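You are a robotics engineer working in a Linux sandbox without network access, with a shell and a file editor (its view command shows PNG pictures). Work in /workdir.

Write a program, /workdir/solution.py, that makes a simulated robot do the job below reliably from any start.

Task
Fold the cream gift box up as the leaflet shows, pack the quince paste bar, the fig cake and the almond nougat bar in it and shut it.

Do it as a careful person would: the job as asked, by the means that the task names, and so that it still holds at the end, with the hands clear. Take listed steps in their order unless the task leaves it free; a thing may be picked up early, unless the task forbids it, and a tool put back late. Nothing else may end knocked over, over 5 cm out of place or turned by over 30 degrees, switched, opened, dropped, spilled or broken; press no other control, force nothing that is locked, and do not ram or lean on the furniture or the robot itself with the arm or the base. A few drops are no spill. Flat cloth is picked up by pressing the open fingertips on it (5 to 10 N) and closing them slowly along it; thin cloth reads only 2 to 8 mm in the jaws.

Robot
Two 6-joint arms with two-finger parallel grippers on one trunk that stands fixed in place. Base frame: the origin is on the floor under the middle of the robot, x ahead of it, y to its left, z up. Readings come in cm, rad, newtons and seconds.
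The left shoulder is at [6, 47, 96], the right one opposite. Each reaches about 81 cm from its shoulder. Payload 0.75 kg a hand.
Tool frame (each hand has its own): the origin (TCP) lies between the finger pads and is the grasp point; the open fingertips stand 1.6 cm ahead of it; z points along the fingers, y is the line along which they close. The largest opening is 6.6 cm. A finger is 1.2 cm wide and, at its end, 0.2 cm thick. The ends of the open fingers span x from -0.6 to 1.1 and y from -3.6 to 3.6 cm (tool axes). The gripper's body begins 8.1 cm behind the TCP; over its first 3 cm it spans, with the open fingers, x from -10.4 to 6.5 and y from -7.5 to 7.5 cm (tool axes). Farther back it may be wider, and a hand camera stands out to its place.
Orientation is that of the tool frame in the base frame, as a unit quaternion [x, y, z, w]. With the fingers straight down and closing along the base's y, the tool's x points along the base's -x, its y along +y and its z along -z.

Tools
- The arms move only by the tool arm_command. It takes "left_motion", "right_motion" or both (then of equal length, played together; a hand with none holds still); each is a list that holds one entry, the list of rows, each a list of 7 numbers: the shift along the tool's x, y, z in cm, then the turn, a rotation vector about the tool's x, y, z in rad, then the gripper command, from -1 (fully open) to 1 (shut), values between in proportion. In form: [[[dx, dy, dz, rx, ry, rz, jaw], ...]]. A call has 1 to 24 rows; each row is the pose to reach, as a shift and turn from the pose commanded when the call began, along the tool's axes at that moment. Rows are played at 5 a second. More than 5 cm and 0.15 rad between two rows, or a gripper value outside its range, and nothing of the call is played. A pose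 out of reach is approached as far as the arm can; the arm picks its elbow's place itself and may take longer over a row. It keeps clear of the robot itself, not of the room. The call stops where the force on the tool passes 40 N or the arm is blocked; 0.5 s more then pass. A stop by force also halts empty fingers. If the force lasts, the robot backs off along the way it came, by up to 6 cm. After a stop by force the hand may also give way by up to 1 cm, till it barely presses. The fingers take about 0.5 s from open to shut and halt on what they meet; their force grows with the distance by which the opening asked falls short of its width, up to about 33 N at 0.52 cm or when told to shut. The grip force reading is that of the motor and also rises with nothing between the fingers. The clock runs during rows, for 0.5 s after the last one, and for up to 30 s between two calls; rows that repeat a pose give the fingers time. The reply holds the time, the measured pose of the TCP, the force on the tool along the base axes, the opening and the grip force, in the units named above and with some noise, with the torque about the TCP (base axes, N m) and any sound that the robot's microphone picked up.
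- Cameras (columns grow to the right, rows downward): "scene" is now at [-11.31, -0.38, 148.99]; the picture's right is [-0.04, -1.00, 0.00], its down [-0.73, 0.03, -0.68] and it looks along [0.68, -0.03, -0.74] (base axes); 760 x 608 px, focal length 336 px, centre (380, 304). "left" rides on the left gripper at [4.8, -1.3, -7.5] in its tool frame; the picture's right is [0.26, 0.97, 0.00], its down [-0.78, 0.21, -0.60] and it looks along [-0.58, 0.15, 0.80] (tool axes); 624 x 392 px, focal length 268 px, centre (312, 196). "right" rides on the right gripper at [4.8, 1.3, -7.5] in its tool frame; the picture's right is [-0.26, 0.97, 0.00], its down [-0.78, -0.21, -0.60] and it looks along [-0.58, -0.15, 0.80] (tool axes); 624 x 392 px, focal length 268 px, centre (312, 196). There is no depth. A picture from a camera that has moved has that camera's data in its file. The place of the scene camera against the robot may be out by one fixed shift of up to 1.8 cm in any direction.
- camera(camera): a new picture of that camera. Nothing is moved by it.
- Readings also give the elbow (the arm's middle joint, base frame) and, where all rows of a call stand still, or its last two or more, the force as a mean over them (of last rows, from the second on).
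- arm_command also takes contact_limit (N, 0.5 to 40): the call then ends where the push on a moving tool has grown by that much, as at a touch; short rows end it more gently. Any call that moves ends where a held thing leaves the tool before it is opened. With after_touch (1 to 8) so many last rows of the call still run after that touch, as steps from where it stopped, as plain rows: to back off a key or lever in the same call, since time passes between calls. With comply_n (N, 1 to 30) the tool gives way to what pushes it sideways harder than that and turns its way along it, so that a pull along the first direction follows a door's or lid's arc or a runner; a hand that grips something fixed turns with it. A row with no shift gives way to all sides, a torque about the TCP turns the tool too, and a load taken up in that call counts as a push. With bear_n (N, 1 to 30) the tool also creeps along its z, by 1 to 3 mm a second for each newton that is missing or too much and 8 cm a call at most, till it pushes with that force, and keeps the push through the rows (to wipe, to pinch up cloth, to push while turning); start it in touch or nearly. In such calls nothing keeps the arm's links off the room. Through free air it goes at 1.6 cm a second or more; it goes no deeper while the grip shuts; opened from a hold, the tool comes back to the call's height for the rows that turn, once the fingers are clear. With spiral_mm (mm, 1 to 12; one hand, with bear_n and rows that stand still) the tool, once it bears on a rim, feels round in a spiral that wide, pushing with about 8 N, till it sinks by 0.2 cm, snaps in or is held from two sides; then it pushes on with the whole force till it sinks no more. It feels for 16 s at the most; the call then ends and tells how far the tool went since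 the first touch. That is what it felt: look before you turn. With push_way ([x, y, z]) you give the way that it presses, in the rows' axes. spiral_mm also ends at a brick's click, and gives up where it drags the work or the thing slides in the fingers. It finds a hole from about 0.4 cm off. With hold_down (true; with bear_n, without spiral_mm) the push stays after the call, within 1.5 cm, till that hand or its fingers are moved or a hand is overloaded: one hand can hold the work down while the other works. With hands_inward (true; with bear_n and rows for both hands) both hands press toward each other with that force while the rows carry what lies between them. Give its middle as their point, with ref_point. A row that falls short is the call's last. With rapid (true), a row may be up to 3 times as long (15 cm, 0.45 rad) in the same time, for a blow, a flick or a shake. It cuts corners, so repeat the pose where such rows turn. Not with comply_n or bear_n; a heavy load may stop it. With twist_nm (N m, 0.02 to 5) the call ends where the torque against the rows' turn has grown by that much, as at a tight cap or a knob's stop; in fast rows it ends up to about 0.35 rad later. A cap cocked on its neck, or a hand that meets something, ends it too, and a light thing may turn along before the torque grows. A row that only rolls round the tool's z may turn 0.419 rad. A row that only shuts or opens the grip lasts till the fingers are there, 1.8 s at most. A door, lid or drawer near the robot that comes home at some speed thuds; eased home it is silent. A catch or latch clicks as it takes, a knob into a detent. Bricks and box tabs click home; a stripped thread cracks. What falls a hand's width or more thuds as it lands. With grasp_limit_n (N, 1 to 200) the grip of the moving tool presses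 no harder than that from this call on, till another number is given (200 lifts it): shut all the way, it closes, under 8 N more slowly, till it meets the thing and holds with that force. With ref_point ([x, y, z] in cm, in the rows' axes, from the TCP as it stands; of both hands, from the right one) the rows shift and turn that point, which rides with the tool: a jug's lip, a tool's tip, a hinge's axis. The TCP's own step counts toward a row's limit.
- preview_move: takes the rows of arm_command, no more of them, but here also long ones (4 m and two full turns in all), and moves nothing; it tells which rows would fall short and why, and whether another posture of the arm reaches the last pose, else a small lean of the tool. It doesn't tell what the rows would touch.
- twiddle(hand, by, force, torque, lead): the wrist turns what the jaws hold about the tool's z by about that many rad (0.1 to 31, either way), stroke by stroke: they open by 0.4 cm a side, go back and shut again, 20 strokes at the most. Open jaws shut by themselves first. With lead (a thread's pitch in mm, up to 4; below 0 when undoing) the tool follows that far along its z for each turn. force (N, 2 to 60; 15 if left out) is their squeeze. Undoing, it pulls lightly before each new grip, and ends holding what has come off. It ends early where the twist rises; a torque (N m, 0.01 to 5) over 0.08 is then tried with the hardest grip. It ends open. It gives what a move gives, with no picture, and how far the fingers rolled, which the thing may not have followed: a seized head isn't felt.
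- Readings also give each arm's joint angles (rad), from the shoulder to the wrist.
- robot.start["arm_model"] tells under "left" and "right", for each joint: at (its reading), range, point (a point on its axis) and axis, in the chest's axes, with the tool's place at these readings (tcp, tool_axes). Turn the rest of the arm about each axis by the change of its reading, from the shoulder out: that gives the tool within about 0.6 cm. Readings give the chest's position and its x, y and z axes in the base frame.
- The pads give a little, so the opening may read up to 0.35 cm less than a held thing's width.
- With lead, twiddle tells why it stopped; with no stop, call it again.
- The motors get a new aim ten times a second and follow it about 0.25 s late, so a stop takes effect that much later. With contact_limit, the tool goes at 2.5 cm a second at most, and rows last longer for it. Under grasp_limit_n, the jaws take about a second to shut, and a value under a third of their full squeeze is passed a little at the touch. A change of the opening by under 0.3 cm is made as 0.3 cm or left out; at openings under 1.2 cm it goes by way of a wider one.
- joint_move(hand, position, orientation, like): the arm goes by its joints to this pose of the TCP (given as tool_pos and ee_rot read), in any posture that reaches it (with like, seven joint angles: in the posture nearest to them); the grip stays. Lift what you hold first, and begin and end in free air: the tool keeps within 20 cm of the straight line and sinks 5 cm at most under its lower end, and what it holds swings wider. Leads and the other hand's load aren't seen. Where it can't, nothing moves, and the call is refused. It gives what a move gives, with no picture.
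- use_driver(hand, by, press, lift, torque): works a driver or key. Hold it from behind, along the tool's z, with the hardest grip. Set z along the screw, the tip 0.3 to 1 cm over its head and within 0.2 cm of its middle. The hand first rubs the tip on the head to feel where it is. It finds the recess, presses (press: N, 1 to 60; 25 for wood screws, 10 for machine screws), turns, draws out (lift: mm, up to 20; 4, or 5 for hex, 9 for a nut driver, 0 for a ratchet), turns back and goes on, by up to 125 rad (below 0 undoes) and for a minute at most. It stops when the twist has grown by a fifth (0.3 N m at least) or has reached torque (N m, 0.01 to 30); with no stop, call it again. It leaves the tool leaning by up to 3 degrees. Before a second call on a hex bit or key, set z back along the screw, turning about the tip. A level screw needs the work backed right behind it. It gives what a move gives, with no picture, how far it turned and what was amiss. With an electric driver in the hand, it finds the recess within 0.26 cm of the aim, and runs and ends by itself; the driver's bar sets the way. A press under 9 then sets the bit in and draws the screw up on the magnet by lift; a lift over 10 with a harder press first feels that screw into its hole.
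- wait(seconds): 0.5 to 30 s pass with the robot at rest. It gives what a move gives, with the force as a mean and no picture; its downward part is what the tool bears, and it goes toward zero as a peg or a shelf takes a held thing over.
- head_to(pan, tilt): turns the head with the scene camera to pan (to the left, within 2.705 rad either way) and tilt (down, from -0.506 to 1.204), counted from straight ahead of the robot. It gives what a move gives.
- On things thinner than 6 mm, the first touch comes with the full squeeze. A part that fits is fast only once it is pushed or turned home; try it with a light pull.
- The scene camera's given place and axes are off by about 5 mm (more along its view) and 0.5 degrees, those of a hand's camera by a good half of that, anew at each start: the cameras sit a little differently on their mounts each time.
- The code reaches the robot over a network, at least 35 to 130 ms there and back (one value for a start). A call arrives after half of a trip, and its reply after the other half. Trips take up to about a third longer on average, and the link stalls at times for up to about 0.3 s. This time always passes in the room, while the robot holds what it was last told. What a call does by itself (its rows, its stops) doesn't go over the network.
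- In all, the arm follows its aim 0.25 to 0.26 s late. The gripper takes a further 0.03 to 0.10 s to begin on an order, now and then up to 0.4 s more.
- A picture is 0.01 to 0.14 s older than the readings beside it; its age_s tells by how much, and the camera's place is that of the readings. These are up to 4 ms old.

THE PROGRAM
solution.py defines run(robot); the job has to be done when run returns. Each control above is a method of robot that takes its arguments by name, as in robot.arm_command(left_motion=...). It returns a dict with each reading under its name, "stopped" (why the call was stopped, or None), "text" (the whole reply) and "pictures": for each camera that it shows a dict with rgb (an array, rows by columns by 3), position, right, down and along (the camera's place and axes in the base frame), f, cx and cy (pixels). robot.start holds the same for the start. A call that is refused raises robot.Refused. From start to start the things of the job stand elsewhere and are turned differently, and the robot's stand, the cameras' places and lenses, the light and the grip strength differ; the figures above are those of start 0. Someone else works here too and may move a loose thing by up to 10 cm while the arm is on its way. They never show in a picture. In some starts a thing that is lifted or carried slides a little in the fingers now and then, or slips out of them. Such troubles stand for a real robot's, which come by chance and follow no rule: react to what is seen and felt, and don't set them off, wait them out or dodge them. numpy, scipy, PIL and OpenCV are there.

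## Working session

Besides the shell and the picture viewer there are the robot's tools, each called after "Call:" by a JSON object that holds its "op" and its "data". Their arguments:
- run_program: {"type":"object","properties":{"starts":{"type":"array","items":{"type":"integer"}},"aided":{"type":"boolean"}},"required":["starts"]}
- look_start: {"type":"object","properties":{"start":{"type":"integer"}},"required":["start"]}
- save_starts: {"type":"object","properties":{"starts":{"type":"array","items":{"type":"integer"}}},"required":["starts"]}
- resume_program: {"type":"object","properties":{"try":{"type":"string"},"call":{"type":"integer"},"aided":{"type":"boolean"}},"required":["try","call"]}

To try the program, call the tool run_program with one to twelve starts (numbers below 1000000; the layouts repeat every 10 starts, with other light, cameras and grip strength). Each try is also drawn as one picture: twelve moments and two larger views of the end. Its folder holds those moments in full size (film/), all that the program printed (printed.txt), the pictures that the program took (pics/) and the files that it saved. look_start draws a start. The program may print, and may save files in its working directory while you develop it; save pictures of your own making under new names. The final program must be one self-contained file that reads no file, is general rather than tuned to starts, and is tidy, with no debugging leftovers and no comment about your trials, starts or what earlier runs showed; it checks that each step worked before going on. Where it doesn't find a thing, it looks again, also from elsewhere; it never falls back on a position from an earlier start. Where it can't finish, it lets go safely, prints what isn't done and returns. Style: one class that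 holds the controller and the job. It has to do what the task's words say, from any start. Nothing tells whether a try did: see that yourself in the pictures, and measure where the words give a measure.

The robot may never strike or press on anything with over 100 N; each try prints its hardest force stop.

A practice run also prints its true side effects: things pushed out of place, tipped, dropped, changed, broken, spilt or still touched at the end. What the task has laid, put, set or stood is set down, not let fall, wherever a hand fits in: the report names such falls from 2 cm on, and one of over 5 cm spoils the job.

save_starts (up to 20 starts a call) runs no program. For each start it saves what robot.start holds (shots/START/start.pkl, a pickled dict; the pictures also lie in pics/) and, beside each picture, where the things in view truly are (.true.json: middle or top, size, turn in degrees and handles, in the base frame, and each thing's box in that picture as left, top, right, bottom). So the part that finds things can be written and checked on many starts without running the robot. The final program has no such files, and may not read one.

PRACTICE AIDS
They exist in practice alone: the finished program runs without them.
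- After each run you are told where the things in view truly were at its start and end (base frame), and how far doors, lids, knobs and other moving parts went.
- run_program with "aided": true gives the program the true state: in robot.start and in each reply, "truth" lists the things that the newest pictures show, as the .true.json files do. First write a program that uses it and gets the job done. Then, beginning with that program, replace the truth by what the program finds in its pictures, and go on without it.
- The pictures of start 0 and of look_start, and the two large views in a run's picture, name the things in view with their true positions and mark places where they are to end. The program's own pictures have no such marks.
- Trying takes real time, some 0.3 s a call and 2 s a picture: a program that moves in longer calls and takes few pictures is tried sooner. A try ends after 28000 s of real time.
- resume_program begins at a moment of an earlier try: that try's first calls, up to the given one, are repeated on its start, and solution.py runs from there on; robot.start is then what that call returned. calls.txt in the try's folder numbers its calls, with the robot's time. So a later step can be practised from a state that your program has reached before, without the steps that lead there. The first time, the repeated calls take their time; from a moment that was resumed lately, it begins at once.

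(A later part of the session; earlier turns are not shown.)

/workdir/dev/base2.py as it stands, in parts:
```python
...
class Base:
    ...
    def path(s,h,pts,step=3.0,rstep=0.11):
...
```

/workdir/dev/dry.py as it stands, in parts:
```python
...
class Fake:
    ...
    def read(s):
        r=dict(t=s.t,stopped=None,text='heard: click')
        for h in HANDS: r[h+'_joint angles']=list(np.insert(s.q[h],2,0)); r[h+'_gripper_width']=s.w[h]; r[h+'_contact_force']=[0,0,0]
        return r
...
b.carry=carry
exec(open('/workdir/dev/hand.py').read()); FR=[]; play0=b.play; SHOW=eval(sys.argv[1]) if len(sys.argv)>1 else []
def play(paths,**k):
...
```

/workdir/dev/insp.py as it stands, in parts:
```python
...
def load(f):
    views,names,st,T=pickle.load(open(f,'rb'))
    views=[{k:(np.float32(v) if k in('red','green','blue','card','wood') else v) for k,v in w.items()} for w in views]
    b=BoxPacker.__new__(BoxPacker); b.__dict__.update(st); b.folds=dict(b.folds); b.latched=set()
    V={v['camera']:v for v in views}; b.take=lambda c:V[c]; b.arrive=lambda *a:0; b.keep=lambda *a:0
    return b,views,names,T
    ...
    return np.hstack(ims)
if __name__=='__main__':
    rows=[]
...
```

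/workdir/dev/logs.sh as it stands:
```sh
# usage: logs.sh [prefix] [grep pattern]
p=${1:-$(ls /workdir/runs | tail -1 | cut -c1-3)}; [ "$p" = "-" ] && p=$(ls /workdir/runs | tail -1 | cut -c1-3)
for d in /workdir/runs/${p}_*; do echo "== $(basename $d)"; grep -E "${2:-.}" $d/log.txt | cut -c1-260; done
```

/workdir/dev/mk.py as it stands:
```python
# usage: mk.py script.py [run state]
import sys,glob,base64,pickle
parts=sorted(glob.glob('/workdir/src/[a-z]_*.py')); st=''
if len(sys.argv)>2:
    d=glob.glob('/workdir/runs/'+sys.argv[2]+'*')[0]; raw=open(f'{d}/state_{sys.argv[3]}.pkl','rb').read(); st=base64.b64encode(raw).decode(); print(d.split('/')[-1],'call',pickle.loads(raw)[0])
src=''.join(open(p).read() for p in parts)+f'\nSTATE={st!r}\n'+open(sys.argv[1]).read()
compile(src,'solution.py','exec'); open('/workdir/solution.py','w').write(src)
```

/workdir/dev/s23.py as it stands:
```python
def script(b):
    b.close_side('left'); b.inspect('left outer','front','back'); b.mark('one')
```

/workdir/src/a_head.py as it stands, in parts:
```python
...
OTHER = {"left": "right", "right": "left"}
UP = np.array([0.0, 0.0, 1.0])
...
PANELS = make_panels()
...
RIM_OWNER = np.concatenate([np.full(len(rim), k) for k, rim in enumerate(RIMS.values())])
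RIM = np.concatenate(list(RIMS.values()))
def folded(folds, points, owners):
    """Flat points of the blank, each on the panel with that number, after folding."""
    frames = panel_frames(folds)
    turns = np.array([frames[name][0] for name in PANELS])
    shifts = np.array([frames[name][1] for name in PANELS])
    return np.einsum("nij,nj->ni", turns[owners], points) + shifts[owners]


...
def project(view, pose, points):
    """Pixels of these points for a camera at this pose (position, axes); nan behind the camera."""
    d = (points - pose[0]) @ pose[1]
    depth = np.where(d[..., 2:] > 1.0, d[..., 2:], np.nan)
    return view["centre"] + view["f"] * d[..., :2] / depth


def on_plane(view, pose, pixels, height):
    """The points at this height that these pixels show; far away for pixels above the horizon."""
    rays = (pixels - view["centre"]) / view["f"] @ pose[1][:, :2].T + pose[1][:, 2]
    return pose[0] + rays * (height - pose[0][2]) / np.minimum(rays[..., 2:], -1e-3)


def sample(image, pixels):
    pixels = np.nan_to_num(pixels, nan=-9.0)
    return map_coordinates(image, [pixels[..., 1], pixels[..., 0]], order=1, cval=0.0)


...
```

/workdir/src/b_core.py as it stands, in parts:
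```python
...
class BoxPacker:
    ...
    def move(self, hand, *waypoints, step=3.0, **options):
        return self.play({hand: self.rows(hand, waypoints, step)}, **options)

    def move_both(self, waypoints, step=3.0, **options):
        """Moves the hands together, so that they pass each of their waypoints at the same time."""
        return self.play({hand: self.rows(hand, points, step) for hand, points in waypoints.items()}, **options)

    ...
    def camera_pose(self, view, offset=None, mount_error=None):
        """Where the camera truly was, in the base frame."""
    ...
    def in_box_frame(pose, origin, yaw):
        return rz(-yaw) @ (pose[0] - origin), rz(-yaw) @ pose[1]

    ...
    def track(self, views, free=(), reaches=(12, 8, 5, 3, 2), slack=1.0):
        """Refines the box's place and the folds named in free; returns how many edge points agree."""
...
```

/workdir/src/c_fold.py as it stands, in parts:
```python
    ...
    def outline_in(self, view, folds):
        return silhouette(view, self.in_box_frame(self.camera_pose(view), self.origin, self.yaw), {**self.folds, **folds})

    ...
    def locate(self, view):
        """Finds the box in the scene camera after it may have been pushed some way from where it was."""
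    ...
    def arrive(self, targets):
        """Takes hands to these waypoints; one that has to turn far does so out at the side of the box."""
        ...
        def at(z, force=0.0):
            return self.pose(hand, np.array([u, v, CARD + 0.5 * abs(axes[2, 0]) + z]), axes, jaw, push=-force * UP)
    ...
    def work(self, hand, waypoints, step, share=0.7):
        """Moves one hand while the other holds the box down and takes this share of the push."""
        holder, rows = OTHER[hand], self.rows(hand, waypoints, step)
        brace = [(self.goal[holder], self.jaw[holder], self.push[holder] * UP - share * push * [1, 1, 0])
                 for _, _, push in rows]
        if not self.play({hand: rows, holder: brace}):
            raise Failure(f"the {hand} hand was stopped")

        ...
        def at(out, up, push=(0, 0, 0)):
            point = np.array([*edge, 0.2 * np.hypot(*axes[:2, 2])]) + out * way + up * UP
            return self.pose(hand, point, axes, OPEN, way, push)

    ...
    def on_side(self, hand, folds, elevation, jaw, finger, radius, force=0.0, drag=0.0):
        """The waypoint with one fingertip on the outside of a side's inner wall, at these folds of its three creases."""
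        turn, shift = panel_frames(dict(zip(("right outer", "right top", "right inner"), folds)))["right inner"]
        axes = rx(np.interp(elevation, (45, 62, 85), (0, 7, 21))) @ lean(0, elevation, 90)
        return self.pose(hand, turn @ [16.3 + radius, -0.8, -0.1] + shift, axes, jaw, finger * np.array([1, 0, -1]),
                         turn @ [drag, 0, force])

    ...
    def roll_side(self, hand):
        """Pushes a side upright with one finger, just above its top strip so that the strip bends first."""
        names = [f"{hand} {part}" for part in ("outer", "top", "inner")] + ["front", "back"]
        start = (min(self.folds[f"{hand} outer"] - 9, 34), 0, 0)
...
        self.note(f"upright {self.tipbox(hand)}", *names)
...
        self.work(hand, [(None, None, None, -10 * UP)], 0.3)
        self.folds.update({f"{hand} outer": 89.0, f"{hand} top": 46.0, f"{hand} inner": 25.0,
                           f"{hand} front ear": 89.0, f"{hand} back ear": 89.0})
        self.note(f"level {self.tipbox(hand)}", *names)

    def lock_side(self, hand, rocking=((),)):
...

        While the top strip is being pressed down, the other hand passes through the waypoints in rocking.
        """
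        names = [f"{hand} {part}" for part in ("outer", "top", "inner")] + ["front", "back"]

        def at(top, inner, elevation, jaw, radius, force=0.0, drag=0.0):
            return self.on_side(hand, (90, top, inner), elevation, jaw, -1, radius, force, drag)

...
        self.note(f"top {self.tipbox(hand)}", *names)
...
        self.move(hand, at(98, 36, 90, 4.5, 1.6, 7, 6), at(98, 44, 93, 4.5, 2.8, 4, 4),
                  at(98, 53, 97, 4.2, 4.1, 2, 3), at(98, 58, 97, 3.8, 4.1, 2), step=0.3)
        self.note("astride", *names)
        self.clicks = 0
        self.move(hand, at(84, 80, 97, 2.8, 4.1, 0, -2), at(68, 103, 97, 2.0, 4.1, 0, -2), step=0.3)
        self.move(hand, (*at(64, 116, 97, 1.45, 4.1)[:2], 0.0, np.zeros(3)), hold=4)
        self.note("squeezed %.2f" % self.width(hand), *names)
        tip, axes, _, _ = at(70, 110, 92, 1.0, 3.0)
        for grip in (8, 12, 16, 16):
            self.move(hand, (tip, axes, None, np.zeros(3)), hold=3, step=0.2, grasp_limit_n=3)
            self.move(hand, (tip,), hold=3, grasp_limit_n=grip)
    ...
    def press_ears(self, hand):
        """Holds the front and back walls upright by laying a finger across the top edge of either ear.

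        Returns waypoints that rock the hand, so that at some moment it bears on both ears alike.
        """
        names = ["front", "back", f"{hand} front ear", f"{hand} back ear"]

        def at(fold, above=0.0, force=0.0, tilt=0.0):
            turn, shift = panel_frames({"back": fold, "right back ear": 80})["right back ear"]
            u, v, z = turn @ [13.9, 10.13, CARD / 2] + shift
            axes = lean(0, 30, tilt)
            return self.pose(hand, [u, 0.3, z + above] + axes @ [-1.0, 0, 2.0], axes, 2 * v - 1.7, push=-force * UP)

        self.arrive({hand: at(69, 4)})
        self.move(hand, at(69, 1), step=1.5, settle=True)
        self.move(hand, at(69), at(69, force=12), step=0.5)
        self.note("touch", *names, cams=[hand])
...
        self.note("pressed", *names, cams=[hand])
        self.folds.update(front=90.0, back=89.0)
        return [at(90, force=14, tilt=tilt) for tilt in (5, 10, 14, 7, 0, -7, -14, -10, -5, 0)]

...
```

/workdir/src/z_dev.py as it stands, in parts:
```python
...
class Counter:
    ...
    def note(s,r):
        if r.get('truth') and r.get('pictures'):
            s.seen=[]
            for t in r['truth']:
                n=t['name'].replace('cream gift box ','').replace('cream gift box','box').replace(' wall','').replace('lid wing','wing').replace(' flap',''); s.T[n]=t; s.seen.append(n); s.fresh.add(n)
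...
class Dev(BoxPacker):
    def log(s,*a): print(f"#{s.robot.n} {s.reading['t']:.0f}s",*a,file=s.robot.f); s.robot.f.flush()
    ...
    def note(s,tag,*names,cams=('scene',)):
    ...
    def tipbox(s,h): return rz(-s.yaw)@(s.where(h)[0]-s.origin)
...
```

```bash
cd /workdir && sh dev/logs.sh
```

```text
== 066_start8
#293 454s    touch front:~77 back:~68 Rfe:79 Rbe:77 box [36.9, -0.1, 74.1] -90.0 F [ 0 -1  9] [ 3 -4 14]
#295 457s    pressed front:~84 back:~85 Rfe:82 Rbe:79 box [36.9, -0.1, 74.1] -90.0 F [-2 -1  2] [ 5 -7 21]
#298 462s    top [-12.31  -1.39   3.7 ] Louter:89 Ltop:68 Linner:101 front:~84 back:92 box [36.9, 0.6, 74.1] -89.0 F [-3 -3  4] [ 3 -5 15]
#300 465s    astride Louter:87 Ltop:61 Linner:89 front:88 back:~89 box [37.2, 0.8, 74.2] -91.0 F [0 0 3] [ 3 -5 13]
#303 468s    squeezed 0.92 Louter:90 Ltop:65 Linner:115 front:~85 back:~86 box [37.5, 0.3, 74.3] -91.0 tilt 1 F [ 5  3 -3] [ 4 -2 14]
#306 472s    gripped 0.89 [-10.57  -0.82   2.38] Louter:90 Ltop:65 Linner:115 front:87 back:~86 box [37.4, 0.4, 74.6] -90.0 tilt 3 F [ 8  5 -7] [ 4 -3 14]
#309 477s    slid 0.89 [-10.67  -1.24   1.4 ] Louter:90 Ltop:66 Linner:114 front:~82 back:~88 box [37.3, 0.5, 74.1] -89.0 F [-1  0  7] [ 5 -7 16]
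#312 480s    gripped 0.86 [-10.74  -1.13   2.03] Louter:90 Ltop:66 Linner:114 front:~81 back:~88 box [37.4, 0.5, 74.5] -89.0 tilt 2 F [ 1  1 -6] [ 6 -5 15]
#315 486s    slid 0.89 [-10.85  -1.27   0.97] Louter:90 Ltop:67 Linner:113 front:90 back:~87 box [37.3, 0.6, 74.1] -89.0 F [ 1  2 12] [ 3 -4 14]
#318 490s    gripped 0.86 [-10.85  -1.12   2.04] Louter:90 Ltop:67 Linner:113 front:85 back:~86 box [37.5, 0.7, 74.8] -90.0 tilt 4 F [-2  0 -6] [ 4 -4 13]
#321 495s    slid 0.89 [-11.01  -1.53   0.55] Louter:90 Ltop:69 Linner:111 front:87 back:~87 box [37.3, 0.8, 74.1] -89.0 F [ 3  2 13] [ 4 -5 14]
#324 499s    gripped 0.86 [-11.03  -1.22   1.82] Louter:90 Ltop:68 Linner:112 front:85 back:~87 box [37.5, 0.8, 74.8] -89.0 tilt 4 F [ 1  1 -7] [ 4 -4 12]
#327 505s    slid 0.89 [-11.15  -1.65   0.54] Louter:90 Ltop:69 Linner:111 front:87 back:~88 box [37.3, 1.0, 74.1] -88.0 F [ 0  0 13] [ 4 -4 12]
#330 509s    released Louter:68 Ltop:40 Linner:72 front:~82 back:~88 box [37.4, 1.1, 74.6] -89.0 tilt 3 F [ 0  0 -6] [ 3 -3 13]
#337 518s    INSPECT at [37.8  1.2] err [0.41 0.1 ] 0.6 Rfe:82/61 Lwing:18/8 Lbe:89/77 Lfe:89/79 Rbe:79/69 Louter:48/52 Ltop:82/38 Linner:98/68
#337 518s MARK one
```

```bash
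cd /workdir && python3 - <<'E'
p='src/c_fold.py'; s=open(p).read()
old=s[s.index('        start = (min(self.folds[f"{hand} outer"] - 9, 34), 0, 0)'):s.index('        self.folds.update({f"{hand} outer": 89.0')]
new='''        start = (min(self.folds[f"{hand} outer"] - 9, 34), 0, 0)
        self.arrive({hand: self.on_side(hand, start, 35, 4.2, -1, 9.5)})
        self.work(hand, [self.on_side(hand, start, 35, 4.2, -1, 1.8)]
                  + [self.on_side(hand, (outer, 5, 8), 35, 4.2, -1, 2.6 - outer / 53, 2) for outer in range(45, 91, 15)], 1.5)
        self.note(f"upright {self.tipbox(hand)}", *names)
        self.work(hand, [self.on_side(hand, (90, top, 14 + top / 3), 35, 4.2, -1, 0.9, 11) for top in (10, 22, 34, 46)], 0.3)
        self.work(hand, [(None, None, None, -10 * UP)], 0.3)
'''
s=s.replace(old,new)
old=s[s.index('        self.move_both({hand: [at(62, 26'):s.index('        self.note("astride"')]
new='''        self.move_both({hand: [at(66, 28, 31, 4.2, 1.0, 14, 4), at(98, 22, 29, 4.2, 1.0, 20, 16)], OTHER[hand]: rocking}, step=0.3, hold=1)
        self.note(f"top {self.tipbox(hand)}", *names)
        self.move(hand, at(85, 30, 40, 4.5, 1.0, 10, 6), at(85, 35, 88, 4.5, 1.3, 8, 6), step=0.5)
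        self.note(f"turned {self.tipbox(hand)}", *names)
        self.move(hand, at(98, 36, 90, 4.5, 1.6, 7, 6), at(98, 44, 93, 4.5, 2.8, 4, 4),
                  at(98, 53, 97, 4.2, 4.1, 2, 3), at(98, 58, 97, 3.8, 4.1, 2), step=0.3)
'''
s=s.replace(old,new)
s=s.replace('''self.move_both({hand: [at(fold, force=14) for fold in range(72, 91, 3)], OTHER[hand]: [(None, None, None, -2 * UP)]}, hold=1)''','''self.move(hand, *[at(fold, force=14) for fold in range(72, 91, 3)], hold=1)''')
s=s.replace('[u, 0.4, z + above]','[u, 0.3, z + above]')
open(p,'w').write(s)
E
python3 dev/mk.py dev/s23.py 064_start8 up && PARKED=2 ONLY='JOINT|d405|rail|cam|platform|table|L.f-\|left outer|L.f.\|floor' python3 dev/dry.py
```

```text
064_start8 call 268
#309 close_side/lock_side 14 L.f-|left outer:0.4@5 R.rail|right wing:0.6@9
#313 close_side/lock_side 12 L.f-|left outer:0.7@1 L.d405|tuck:0.5@11
#317 close_side/lock_side 12 L.d405|tuck:0.4@7 L.d405|lid:0.4@7 L.d405|left wing:0.5@11
#321 close_side/lock_side 2 L.d405|left wing:0.4@1 L.d405|lid:0.4@1
#322 close_side/lock_side 1 L.f-|left outer:-0.0@0 L.d405|left wing:0.3@0 L.d405|lid:0.4@0
#326 close_side/lock_side 6 L.f-|left outer:0.1@1 L.d405|left wing:0.4@1 L.d405|lid:0.5@1 L.d405|tuck:0.5@5
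#327 close_side/lock_side 1 L.f-|left outer:0.3@0 L.d405|lid:0.5@0 L.d405|tuck:0.5@0
#331 close_side/lock_side 3 L.f-|left outer:0.2@1 L.d405|lid:0.5@1 L.d405|tuck:0.5@1 L.d405|left wing:0.7@2
#335 close_side/lock_side 3 L.d405|lid:0.4@1 L.d405|tuck:0.5@1
#336 close_side/lock_side 5 L.d405|tuck:0.5@1
dry ok, calls 75 time 63
```

```bash
cd /workdir && sed -i 's/turn @ \[16.3 + radius, -0.8, -0.1\]/turn @ [16.3 + radius, -1.4, -0.1]/' src/c_fold.py && python3 dev/mk.py dev/s23.py 064_start8 up && PARKED=2 ONLY='JOINT|d405|rail|cam|platform|table|front$' python3 dev/dry.py
```

```text
064_start8 call 268
#271 close_side/pinch_front 2 R.f+|front:-0.4@1 R.f-|front:0.2@1
#275 close_side/pinch_front 1 R.f+|front:-0.4@0 R.f-|front:0.3@0
#276 close_side 7 R.f+|front:0.3@1 R.f-|front:0.5@1
#292 close_side/release_front 4 R.f-|front:-0.5@3 R.f+|front:-0.1@1
#309 close_side/lock_side 14 R.rail|right wing:0.6@9
#317 close_side/lock_side 12 L.f-|front:0.8@11
#321 close_side/lock_side 2 L.d405|left wing:0.7@1 L.f-|front:0.8@1
#322 close_side/lock_side 1 L.d405|left wing:0.6@0 L.f-|front:0.8@0
#326 close_side/lock_side 6 L.d405|left wing:0.8@1
dry ok, calls 75 time 63
```

Call:
{"op": "resume_program", "data": {"try": "064_start8", "call": 268, "aided": true}}

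```text
start 8: the program ran to its end; ended at 490 s after 52 calls; force stops 0; side effects: none; picture: runs/067_start8/film.png
truly, at the start (base frame, cm): cream gift box middle [35.8, -1.9, 74.1], turned -126.0 degrees; quince paste bar middle [28.2, 29.0, 75.0], turned -36.0 degrees; cream gift box inside top [36.2, -2.1, 74.3], turned -126.0 degrees; fig cake middle [62.7, 31.8, 75.0], turned -33.0 degrees; almond nougat bar middle [37.6, -28.0, 75.0], turned 18.0 degrees; cream gift box right back ear middle [35.2, -16.9, 74.1], turned to 0.0 degrees (shut 90.0, open 0.0); cream gift box right lid wing middle [43.0, -20.7, 74.1], turned to 0.0 degrees (shut 90.0, open 0.0); cream gift box back wall middle [42.7, -6.8, 74.1], turned to -0.0 degrees (shut 90.0, open 0.0); cream gift box right outer wall middle [28.3, -12.4, 74.1], turned to -0.0 degrees (shut 90.0, open 0.0); cream gift box lid middle [49.4, -11.6, 74.1], turned to -0.0 degrees (shut 90.0, open 0.0); cream gift box right wall top middle [26.5, -14.9, 74.1], turned to 0.0 degrees (shut 90.0, open 0.0); cream gift box right inner wall middle [24.8, -17.2, 74.1], turned to 0.0 degrees (shut 90.0, open 0.0); cream gift box left inner wall middle [46.9, 13.5, 74.1], turned to 0.0 degrees (shut 90.0, open 0.0); cream gift box left wall top middle [45.2, 11.1, 74.1], turned to 0.0 degrees (shut 90.0, open 0.0); cream gift box tuck flap middle [55.7, -16.2, 74.1], turned to -0.0 degrees (shut 90.0, open 0.0); cream gift box left front ear middle [36.4, 13.1, 74.1], turned to -0.0 degrees (shut 90.0, open 0.0)
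truly, at the end (base frame, cm): cream gift box middle [37.2, 0.1, 74.1], turned -90.0 degrees; quince paste bar middle [33.8, 45.8, 75.0], turned 50.0 degrees; cream gift box inside top [37.6, 0.1, 74.3], turned -90.0 degrees; fig cake middle [55.8, 45.5, 75.0], turned -130.0 degrees; almond nougat bar middle [37.6, -46.3, 75.0], turned -50.0 degrees; cream gift box left lid wing middle [41.8, 11.2, 85.1], turned to 17.4 degrees (shut 90.0, open 0.0); cream gift box right lid wing middle [42.6, -11.0, 85.2], turned to 0.0 degrees (shut 90.0, open 0.0); cream gift box left wall top middle [37.1, 10.1, 79.5], turned to 80.2 degrees (shut 90.0, open 0.0); cream gift box right inner wall middle [37.4, -18.8, 74.3], turned to -0.0 degrees (shut 90.0, open 0.0); cream gift box right front ear middle [33.8, -11.2, 76.7], turned to 61.0 degrees (shut 90.0, open 0.0); cream gift box right wall top middle [37.4, -15.9, 74.2], turned to 0.7 degrees (shut 90.0, open 0.0); cream gift box left outer wall middle [37.1, 10.4, 76.8], turned to 89.6 degrees (shut 90.0, open 0.0); cream gift box left front ear middle [33.9, 10.1, 76.7], turned to 89.5 degrees (shut 90.0, open 0.0); cream gift box left inner wall middle [37.1, 9.7, 77.0], turned to 98.9 degrees (shut 90.0, open 0.0); cream gift box right outer wall middle [37.3, -12.9, 74.2], turned to 0.9 degrees (shut 90.0, open 0.0); cream gift box right back ear middle [40.7, -10.8, 76.6], turned to 68.4 degrees (shut 90.0, open 0.0)
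truly, parts that move: cream gift box right back ear turns from 90 (shut) to 0 (open) degrees: 0 at the start, -15 to 151.7 on the way, 68.4 at the end; cream gift box right lid wing turns from 90 (shut) to 0 (open) degrees: 0 at the start, 0 to 0 on the way, 0 at the end; cream gift box back wall turns from 90 (shut) to 0 (open) degrees: -0 at the start, -0 to 83.4 on the way, 69.6 at the end; cream gift box right outer wall turns from 90 (shut) to 0 (open) degrees: -0 at the start, -0.1 to 2.1 on the way, 0.9 at the end; cream gift box lid turns from 90 (shut) to 0 (open) degrees: -0 at the start, -0 to 15 on the way, 2.2 at the end; cream gift box right wall top turns from 90 (shut) to 0 (open) degrees: 0 at the start, 0 to 0.8 on the way, 0.7 at the end; cream gift box right inner wall turns from 90 (shut) to 0 (open) degrees: 0 at the start, 0 to 0 on the way, -0 at the end; cream gift box left inner wall turns from 90 (shut) to 0 (open) degrees: 0 at the start, -0.2 to 110.7 on the way, 98.9 at the end
```

```bash
cd /workdir && sh dev/logs.sh
```

```text
== 067_start8
#273 425s    pinched 0.20 front:74 box [35.9, 0.1, 74.5] -85.0 tilt 3 F [-2 -1  0] [-7  4 -4]
#276 428s    held front:90 back:69 box [37.0, -0.3, 74.1] -90.0 F [-2  0 -1] [ 3 -1 15]
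#281 438s    upright [-11.63  -1.68   5.07] Louter:89 Ltop:2 Linner:14 front:91 back:69 box [37.0, -0.3, 74.1] -90.0 F [-4 -4  4] [ 4 -3 16]
#284 441s    level [-10.39  -1.8    4.26] Louter:91 Ltop:54 Linner:26 front:91 back:69 box [37.0, -0.3, 74.1] -90.0 F [-6 -7 17] [ 0 -1 14]
#287 444s    let go front:87 back:69 Louter:91 Ltop:54 box [37.0, -0.4, 74.1] -90.0 F [-3 -4 14] [ 0  0 -5]
#287 444s MARK level
#293 453s    touch front:~80 back:~68 Rfe:79 Rbe:77 box [37.0, -0.4, 74.1] -90.0 F [-2 -2 12] [ 3 -4 13]
#295 456s    pressed front:~87 back:~78 Rfe:82 Rbe:77 box [37.0, -0.3, 74.1] -90.0 F [-1 -2  9] [ 4 -7 20]
#297 459s    top [-9.66 -1.92  2.72] Louter:89 Ltop:99 Linner:30 front:~87 back:~86 box [37.0, -0.3, 74.1] -90.0 F [ 1 -2 23] [ 3 -6 17]
#299 462s    turned [-10.53  -2.14   4.38] Louter:88 Ltop:98 Linner:33 front:~86 back:~87 box [37.0, -0.2, 74.1] -89.0 F [-4 -3  6] [ 4 -5 18]
#301 466s    astride Louter:89 Ltop:98 Linner:61 front:91 back:~87 box [37.0, -0.2, 74.1] -89.0 F [ 0 -1  4] [ 2 -4 17]
#304 469s    squeezed 0.92 Louter:90 Ltop:69 Linner:111 front:~86 back:~87 box [37.3, 0.0, 74.2] -90.0 F [ 5  3 -3] [ 2 -3 15]
#307 473s    gripped 0.89 [-10.21  -1.58   2.37] Louter:90 Ltop:70 Linner:110 front:~86 back:~88 box [37.3, 0.0, 74.5] -90.0 tilt 2 F [ 8  5 -6] [ 2 -3 16]
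   #309 TEXT ['heard: click, click']
#310 478s    slid 0.89 [-10.35  -1.66   1.56] Louter:90 Ltop:80 Linner:100 front:~86 back:~87 box [37.2, 0.1, 74.1] -90.0 F [4 3 9] [ 3 -6 17]
#313 481s    released Louter:90 Ltop:80 Linner:99 front:~86 back:~87 box [37.2, 0.1, 74.1] -90.0 F [ 0  0 -6] [ 5 -6 16]
#320 490s    INSPECT at [37.7  0.4] err [0.46 0.3 ] 0.8 Rfe:82/61 front:97/? back:94/? Rbe:79/68 Louter:89/90
#320 490s MARK one
```

```bash
cd /workdir && cp -r src /tmp/src_067 && ls runs/*/insp_*.pkl | tr '\n' ' '; python3 dev/insp.py $(ls runs/058_start0/insp_*.pkl | head -2) runs/064_start8/insp_210.pkl
```

```text
runs/058_start0/insp_143.pkl runs/058_start0/insp_158.pkl runs/058_start0/insp_173.pkl runs/058_start8/insp_124.pkl runs/058_start8/insp_139.pkl runs/058_start8/insp_188.pkl runs/058_start8/insp_217.pkl runs/058_start8/insp_246.pkl runs/058_start8/insp_275.pkl runs/058_start8/insp_309.pkl runs/058_start8/insp_371.pkl runs/058_start8/insp_420.pkl runs/058_start8/insp_454.pkl runs/058_start8/insp_492.pkl runs/058_start8/insp_555.pkl runs/060_start8/insp_139.pkl runs/060_start8/insp_184.pkl runs/060_start8/insp_209.pkl runs/060_start8/insp_234.pkl runs/060_start8/insp_267.pkl runs/060_start8/insp_315.pkl runs/061_start8/insp_149.pkl runs/061_start8/insp_194.pkl runs/061_start8/insp_219.pkl runs/061_start8/insp_244.pkl runs/061_start8/insp_277.pkl runs/061_start8/insp_325.pkl runs/063_start8/insp_326.pkl runs/064_start8/insp_140.pkl runs/064_start8/insp_185.pkl runs/064_start8/insp_210.pkl runs/064_start8/insp_235.pkl runs/064_start8/insp_268.pkl runs/064_start8/insp_327.pkl runs/065_start8/insp_327.pkl runs/066_start8/insp_337.pkl runs/067_start8/insp_320.pkl runs/058_start0/insp_143.pkl {'front': (42, 39.5)}
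runs/058_start0/insp_158.pkl {'front': (0, 70.3)}
runs/064_start8/insp_210.pkl {'left front ear': (78, 78.5), 'left back ear': (77, 77.2)}
```

View /workdir/v/b.png

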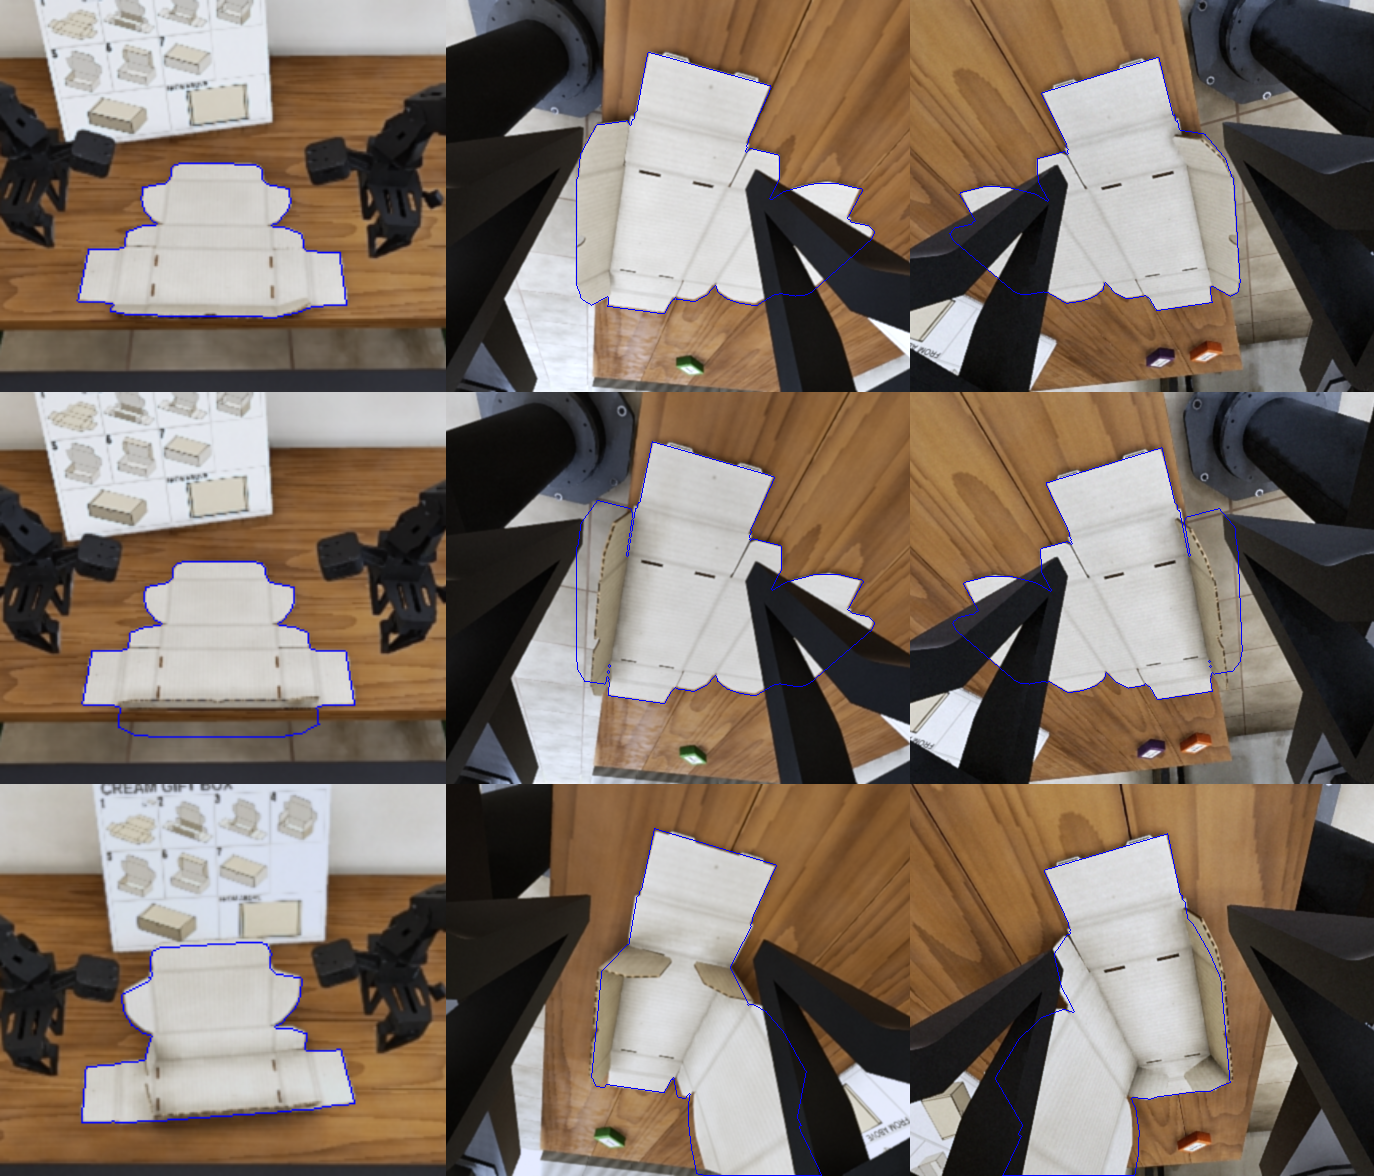

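```bash
cd /workdir && cat > dev/edge.py <<'E'
import sys,glob,pickle,os
sys.path.insert(0,'/workdir/dev'); from insp import *
def table_of(f):
    start=f.split('/')[-2].split('_')[1]
    for s in [os.path.dirname(f)]+sorted(glob.glob(f'/workdir/runs/*_{start}'))[::-1]:
        for p in glob.glob(s+'/state_*.pkl'):
            st=pickle.load(open(p,'rb'))[1]
            if 'table' in st: return st['table']
def family(name):
    out=[name]
    for n,p in PANELS.items():
        if p[0] in out: out.append(n)
    return out
def edges(view):
    return [gaussian_filter(np.log(view['blue']+20),1.0,order=o) for o in((0,1),(1,0))]
def edge_score(b,view,grad,folds,name,tol):
    own=np.isin(RIM_OWNER,[list(PANELS).index(n) for n in family(name)])
    pose=b.in_box_frame(b.camera_pose(view),b.origin,b.yaw); F={**b.folds,**folds}
    a,c=(project(view,pose,folded(F,RIM[own,0]+k*RIM[own,1],RIM_OWNER[own])) for k in(0,0.4))
    t=np.nan_to_num(c-a); L=np.linalg.norm(t,axis=1); n=t[:,::-1]*[1,-1]/(L[:,None]+1e-9)
    line=a[:,None]+n[:,None]*np.arange(-tol,tol+.1,1.0)[:,None]
    gx,gy=(sample(g,line) for g in grad)
    s=(abs(gx*n[:,:1]+gy*n[:,1:])-0.5*abs(gx*n[:,1:]-gy*n[:,:1])).max(1).clip(0,0.04)/0.04
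    return (s*np.minimum(L,1.0)).sum()
def evid(b,view):
    pixels = np.dstack(np.mgrid[:view["card"].shape[0], :view["card"].shape[1]][::-1])
    x,y,_=np.moveaxis(on_plane(view,b.camera_pose(view),pixels,b.origin[2]),-1,0)
    front=b.table[:,0,0].min()+2.5
    return (1.0 if view['camera']=='scene' else .25)*(view['card']*((x>front)&(x<b.far-1)&(abs(y)<40))-view['wood'])
if __name__=='__main__':
  for f in sys.argv[1:]:
    b,views,names,T=load(f); b.table=table_of(f); exp=dict(b.folds); b.locate(views[0]); b.track(views,(),reaches=(5,3,2))
    G=[edges(v) for v in views]; S=[evid(b,v) for v in views]; out=[]
    for name in names:
        A=np.arange(0,121,3)
        e=np.array([[edge_score(b,v,g,{name:a},name,1 if v['camera']=='scene' else 2) for a in A] for v,g in zip(views,G)])
        s=np.array([sum((b.outline_in(v,{name:a})*w).sum() for v,w in zip(views,S)) for a in A])
        E=e.sum(0); k=E.argmax(); far=abs(A-A[k])>15; ks=s.argmax(); fs=abs(A-A[ks])>15
        out.append(f"{name.replace(' ','')[:10]} true {T.get(name,{}).get('now','?')} exp {exp.get(name,0):.0f} edge {A[k]}(+{E[k]-E[far].max():.0f}) sil {A[ks]}(+{s[ks]-s[fs].max():.0f})")
    print(f[5:8],f[14],f[-7:-4],' | '.join(out))
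E
python3 dev/edge.py runs/058_*/insp_*.pkl runs/06[01]*/insp_*.pkl runs/06[4-7]*/insp_*.pkl; python3 - <<'E'
import pickle,glob
for s in('058_start0','058_start8','058_start3'):
    st=pickle.load(open(glob.glob(f'/workdir/runs/{s}/state_surveyed.pkl')[0],'rb'))[1]; print(s,st['table'][:,0].round().tolist(),st['far'])
E
```

```text
058 0 143 front true 39.5 exp 42 edge 42(+37) sil 39(+466)
058 0 158 front true 70.3 exp 70 edge 69(+34) sil 3(+525)
058 0 173 front true 72.8 exp 70 edge 72(+21) sil 0(+396)
058 8 124 front true 41.5 exp 42 edge 42(+56) sil 42(+1209)
058 8 139 front true 70.4 exp 70 edge 69(+34) sil 72(+1145)
058 8 188 back true ? exp 72 edge 75(+31) sil 75(+1036)
058 8 217 leftfronte true 76.0 exp 75 edge 72(+33) sil 75(+11) | leftbackea true 76.7 exp 75 edge 75(+13) sil 75(+44)
058 8 246 rightfront true 75.7 exp 75 edge 69(+27) sil 72(+4) | rightbacke true 80.2 exp 75 edge 75(+16) sil 78(+45)
058 8 275 rightfront true 80.3 exp 75 edge 72(+26) sil 72(+3) | rightbacke true 84.0 exp 75 edge 81(+19) sil 84(+42)
058 8 309 leftouter true 40.3 exp 43 edge 84(+21) sil 48(+1232)
058 8 371 leftouter true 60.4 exp 90 edge 51(+81) sil 60(+180) | front true ? exp 88 edge 57(+70) sil 57(+662) | back true ? exp 88 edge 72(+229) sil 72(+833)
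058 8 420 leftouter true 89.5 exp 90 edge 84(+120) sil 90(+102) | front true ? exp 88 edge 87(+104) sil 90(+63) | back true ? exp 88 edge 87(+177) sil 87(+2148)
058 8 454 rightouter true 39.2 exp 43 edge 45(+25) sil 45(+1589)
058 8 492 rightouter true 89.5 exp 90 edge 84(+78) sil 90(+133) | front true ? exp 88 edge 93(+117) sil 99(+79) | back true ? exp 88 edge 87(+176) sil 90(+2101)
058 8 555 lid true -1.2 exp 0 edge 90(+127) sil 0(+4246)
060 8 139 front true 55.1 exp 86 edge 51(+56) sil 57(+1118)
060 8 184 back true ? exp 81 edge 78(+124) sil 78(+1252) | front true ? exp 57 edge 54(+71) sil 57(+1088)
060 8 209 leftfronte true 78.1 exp 75 edge 78(+18) sil 75(+12) | leftbackea true 77.2 exp 75 edge 75(+17) sil 75(+43)
060 8 234 rightfront true 73.2 exp 75 edge 63(+4) sil 33(+18) | rightbacke true 77.4 exp 75 edge 75(+22) sil 75(+48) | front true ? exp 59 edge 42(+126) sil 45(+978) | back true ? exp 78 edge 69(+206) sil 72(+1068)
060 8 267 leftouter true 38.1 exp 43 edge 45(+25) sil 45(+1444) | front true ? exp 45 edge 39(+110) sil 45(+940) | back true ? exp 71 edge 72(+253) sil 72(+1139)
060 8 315 leftouter true 68.4 exp 90 edge 57(+74) sil 69(+197) | front true ? exp 88 edge 18(+36) sil 30(+390) | back true ? exp 88 edge 69(+109) sil 57(+361)
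061 8 149 front true 57.9 exp 88 edge 57(+56) sil 60(+1144)
061 8 194 back true ? exp 81 edge 78(+124) sil 75(+1317) | front true ? exp 60 edge 54(+94) sil 60(+1034)
061 8 219 leftfronte true 81.2 exp 75 edge 84(+13) sil 81(+17) | leftbackea true 77.9 exp 75 edge 75(+13) sil 78(+45)
061 8 244 rightfront true 73.5 exp 75 edge 63(+5) sil 33(+22) | rightbacke true 78.5 exp 75 edge 75(+23) sil 75(+46) | front true ? exp 59 edge 42(+110) sil 45(+968) | back true ? exp 76 edge 69(+219) sil 72(+1092)
061 8 277 leftouter true 38.8 exp 43 edge 45(+19) sil 45(+1352) | front true ? exp 45 edge 42(+96) sil 45(+981) | back true ? exp 70 edge 69(+234) sil 72(+1064)
061 8 325 leftouter true 84.6 exp 90 edge 81(+51) sil 87(+104) | front true ? exp 88 edge 9(+23) sil 24(+319) | back true ? exp 88 edge 90(+20) sil 51(+269)
064 8 140 front true 70.8 exp 72 edge 69(+40) sil 72(+1087)
064 8 185 back true ? exp 81 edge 78(+132) sil 78(+1084) | front true ? exp 73 edge 69(+52) sil 72(+1004)
064 8 210 leftfronte true 78.5 exp 75 edge 78(+30) sil 75(+6) | leftbackea true 77.2 exp 75 edge 75(+15) sil 78(+43)
064 8 235 rightfront true 78.7 exp 75 edge 75(+20) sil 21(+0) | rightbacke true 77.3 exp 75 edge 72(+22) sil 75(+39) | front true ? exp 73 edge 69(+120) sil 69(+804) | back true ? exp 77 edge 72(+220) sil 72(+1220)
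064 8 268 leftouter true 39.0 exp 43 edge 45(+28) sil 45(+1430) | front true ? exp 68 edge 69(+111) sil 69(+800) | back true ? exp 71 edge 72(+240) sil 72(+1231)
064 8 327 leftouter true 89.5 exp 90 edge 84(+114) sil 90(+112) | front true ? exp 88 edge 87(+88) sil 90(+28) | back true ? exp 88 edge 87(+177) sil 90(+2606)
065 8 327 leftouter true 51.8 exp 90 edge 45(+90) sil 48(+252)
066 8 337 leftouter true 51.9 exp 90 edge 45(+94) sil 48(+304)
067 8 320 leftouter true 89.6 exp 90 edge 84(+107) sil 90(+114) | front true ? exp 88 edge 93(+115) sil 96(+34) | back true ? exp 88 edge 93(+136) sil 93(+3766)
058_start0 [[94.0, 67.0], [43.0, 67.0], [30.0, 66.0], [29.0, 64.0], [23.0, -57.0], [23.0, -61.0], [24.0, -64.0], [27.0, -70.0], [85.0, -70.0], [94.0, -66.0]] 73.5
058_start8 [[93.0, 67.0], [23.0, 67.0], [22.0, -43.0], [22.0, -53.0], [23.0, -66.0], [68.0, -70.0], [76.0, -70.0], [92.0, -66.0], [93.0, 28.0]] 68.5
058_start3 [[88.0, 69.0], [23.0, 69.0], [23.0, -56.0], [65.0, -64.0], [75.0, -64.0], [87.0, -56.0], [88.0, -19.0]] 65.5
```

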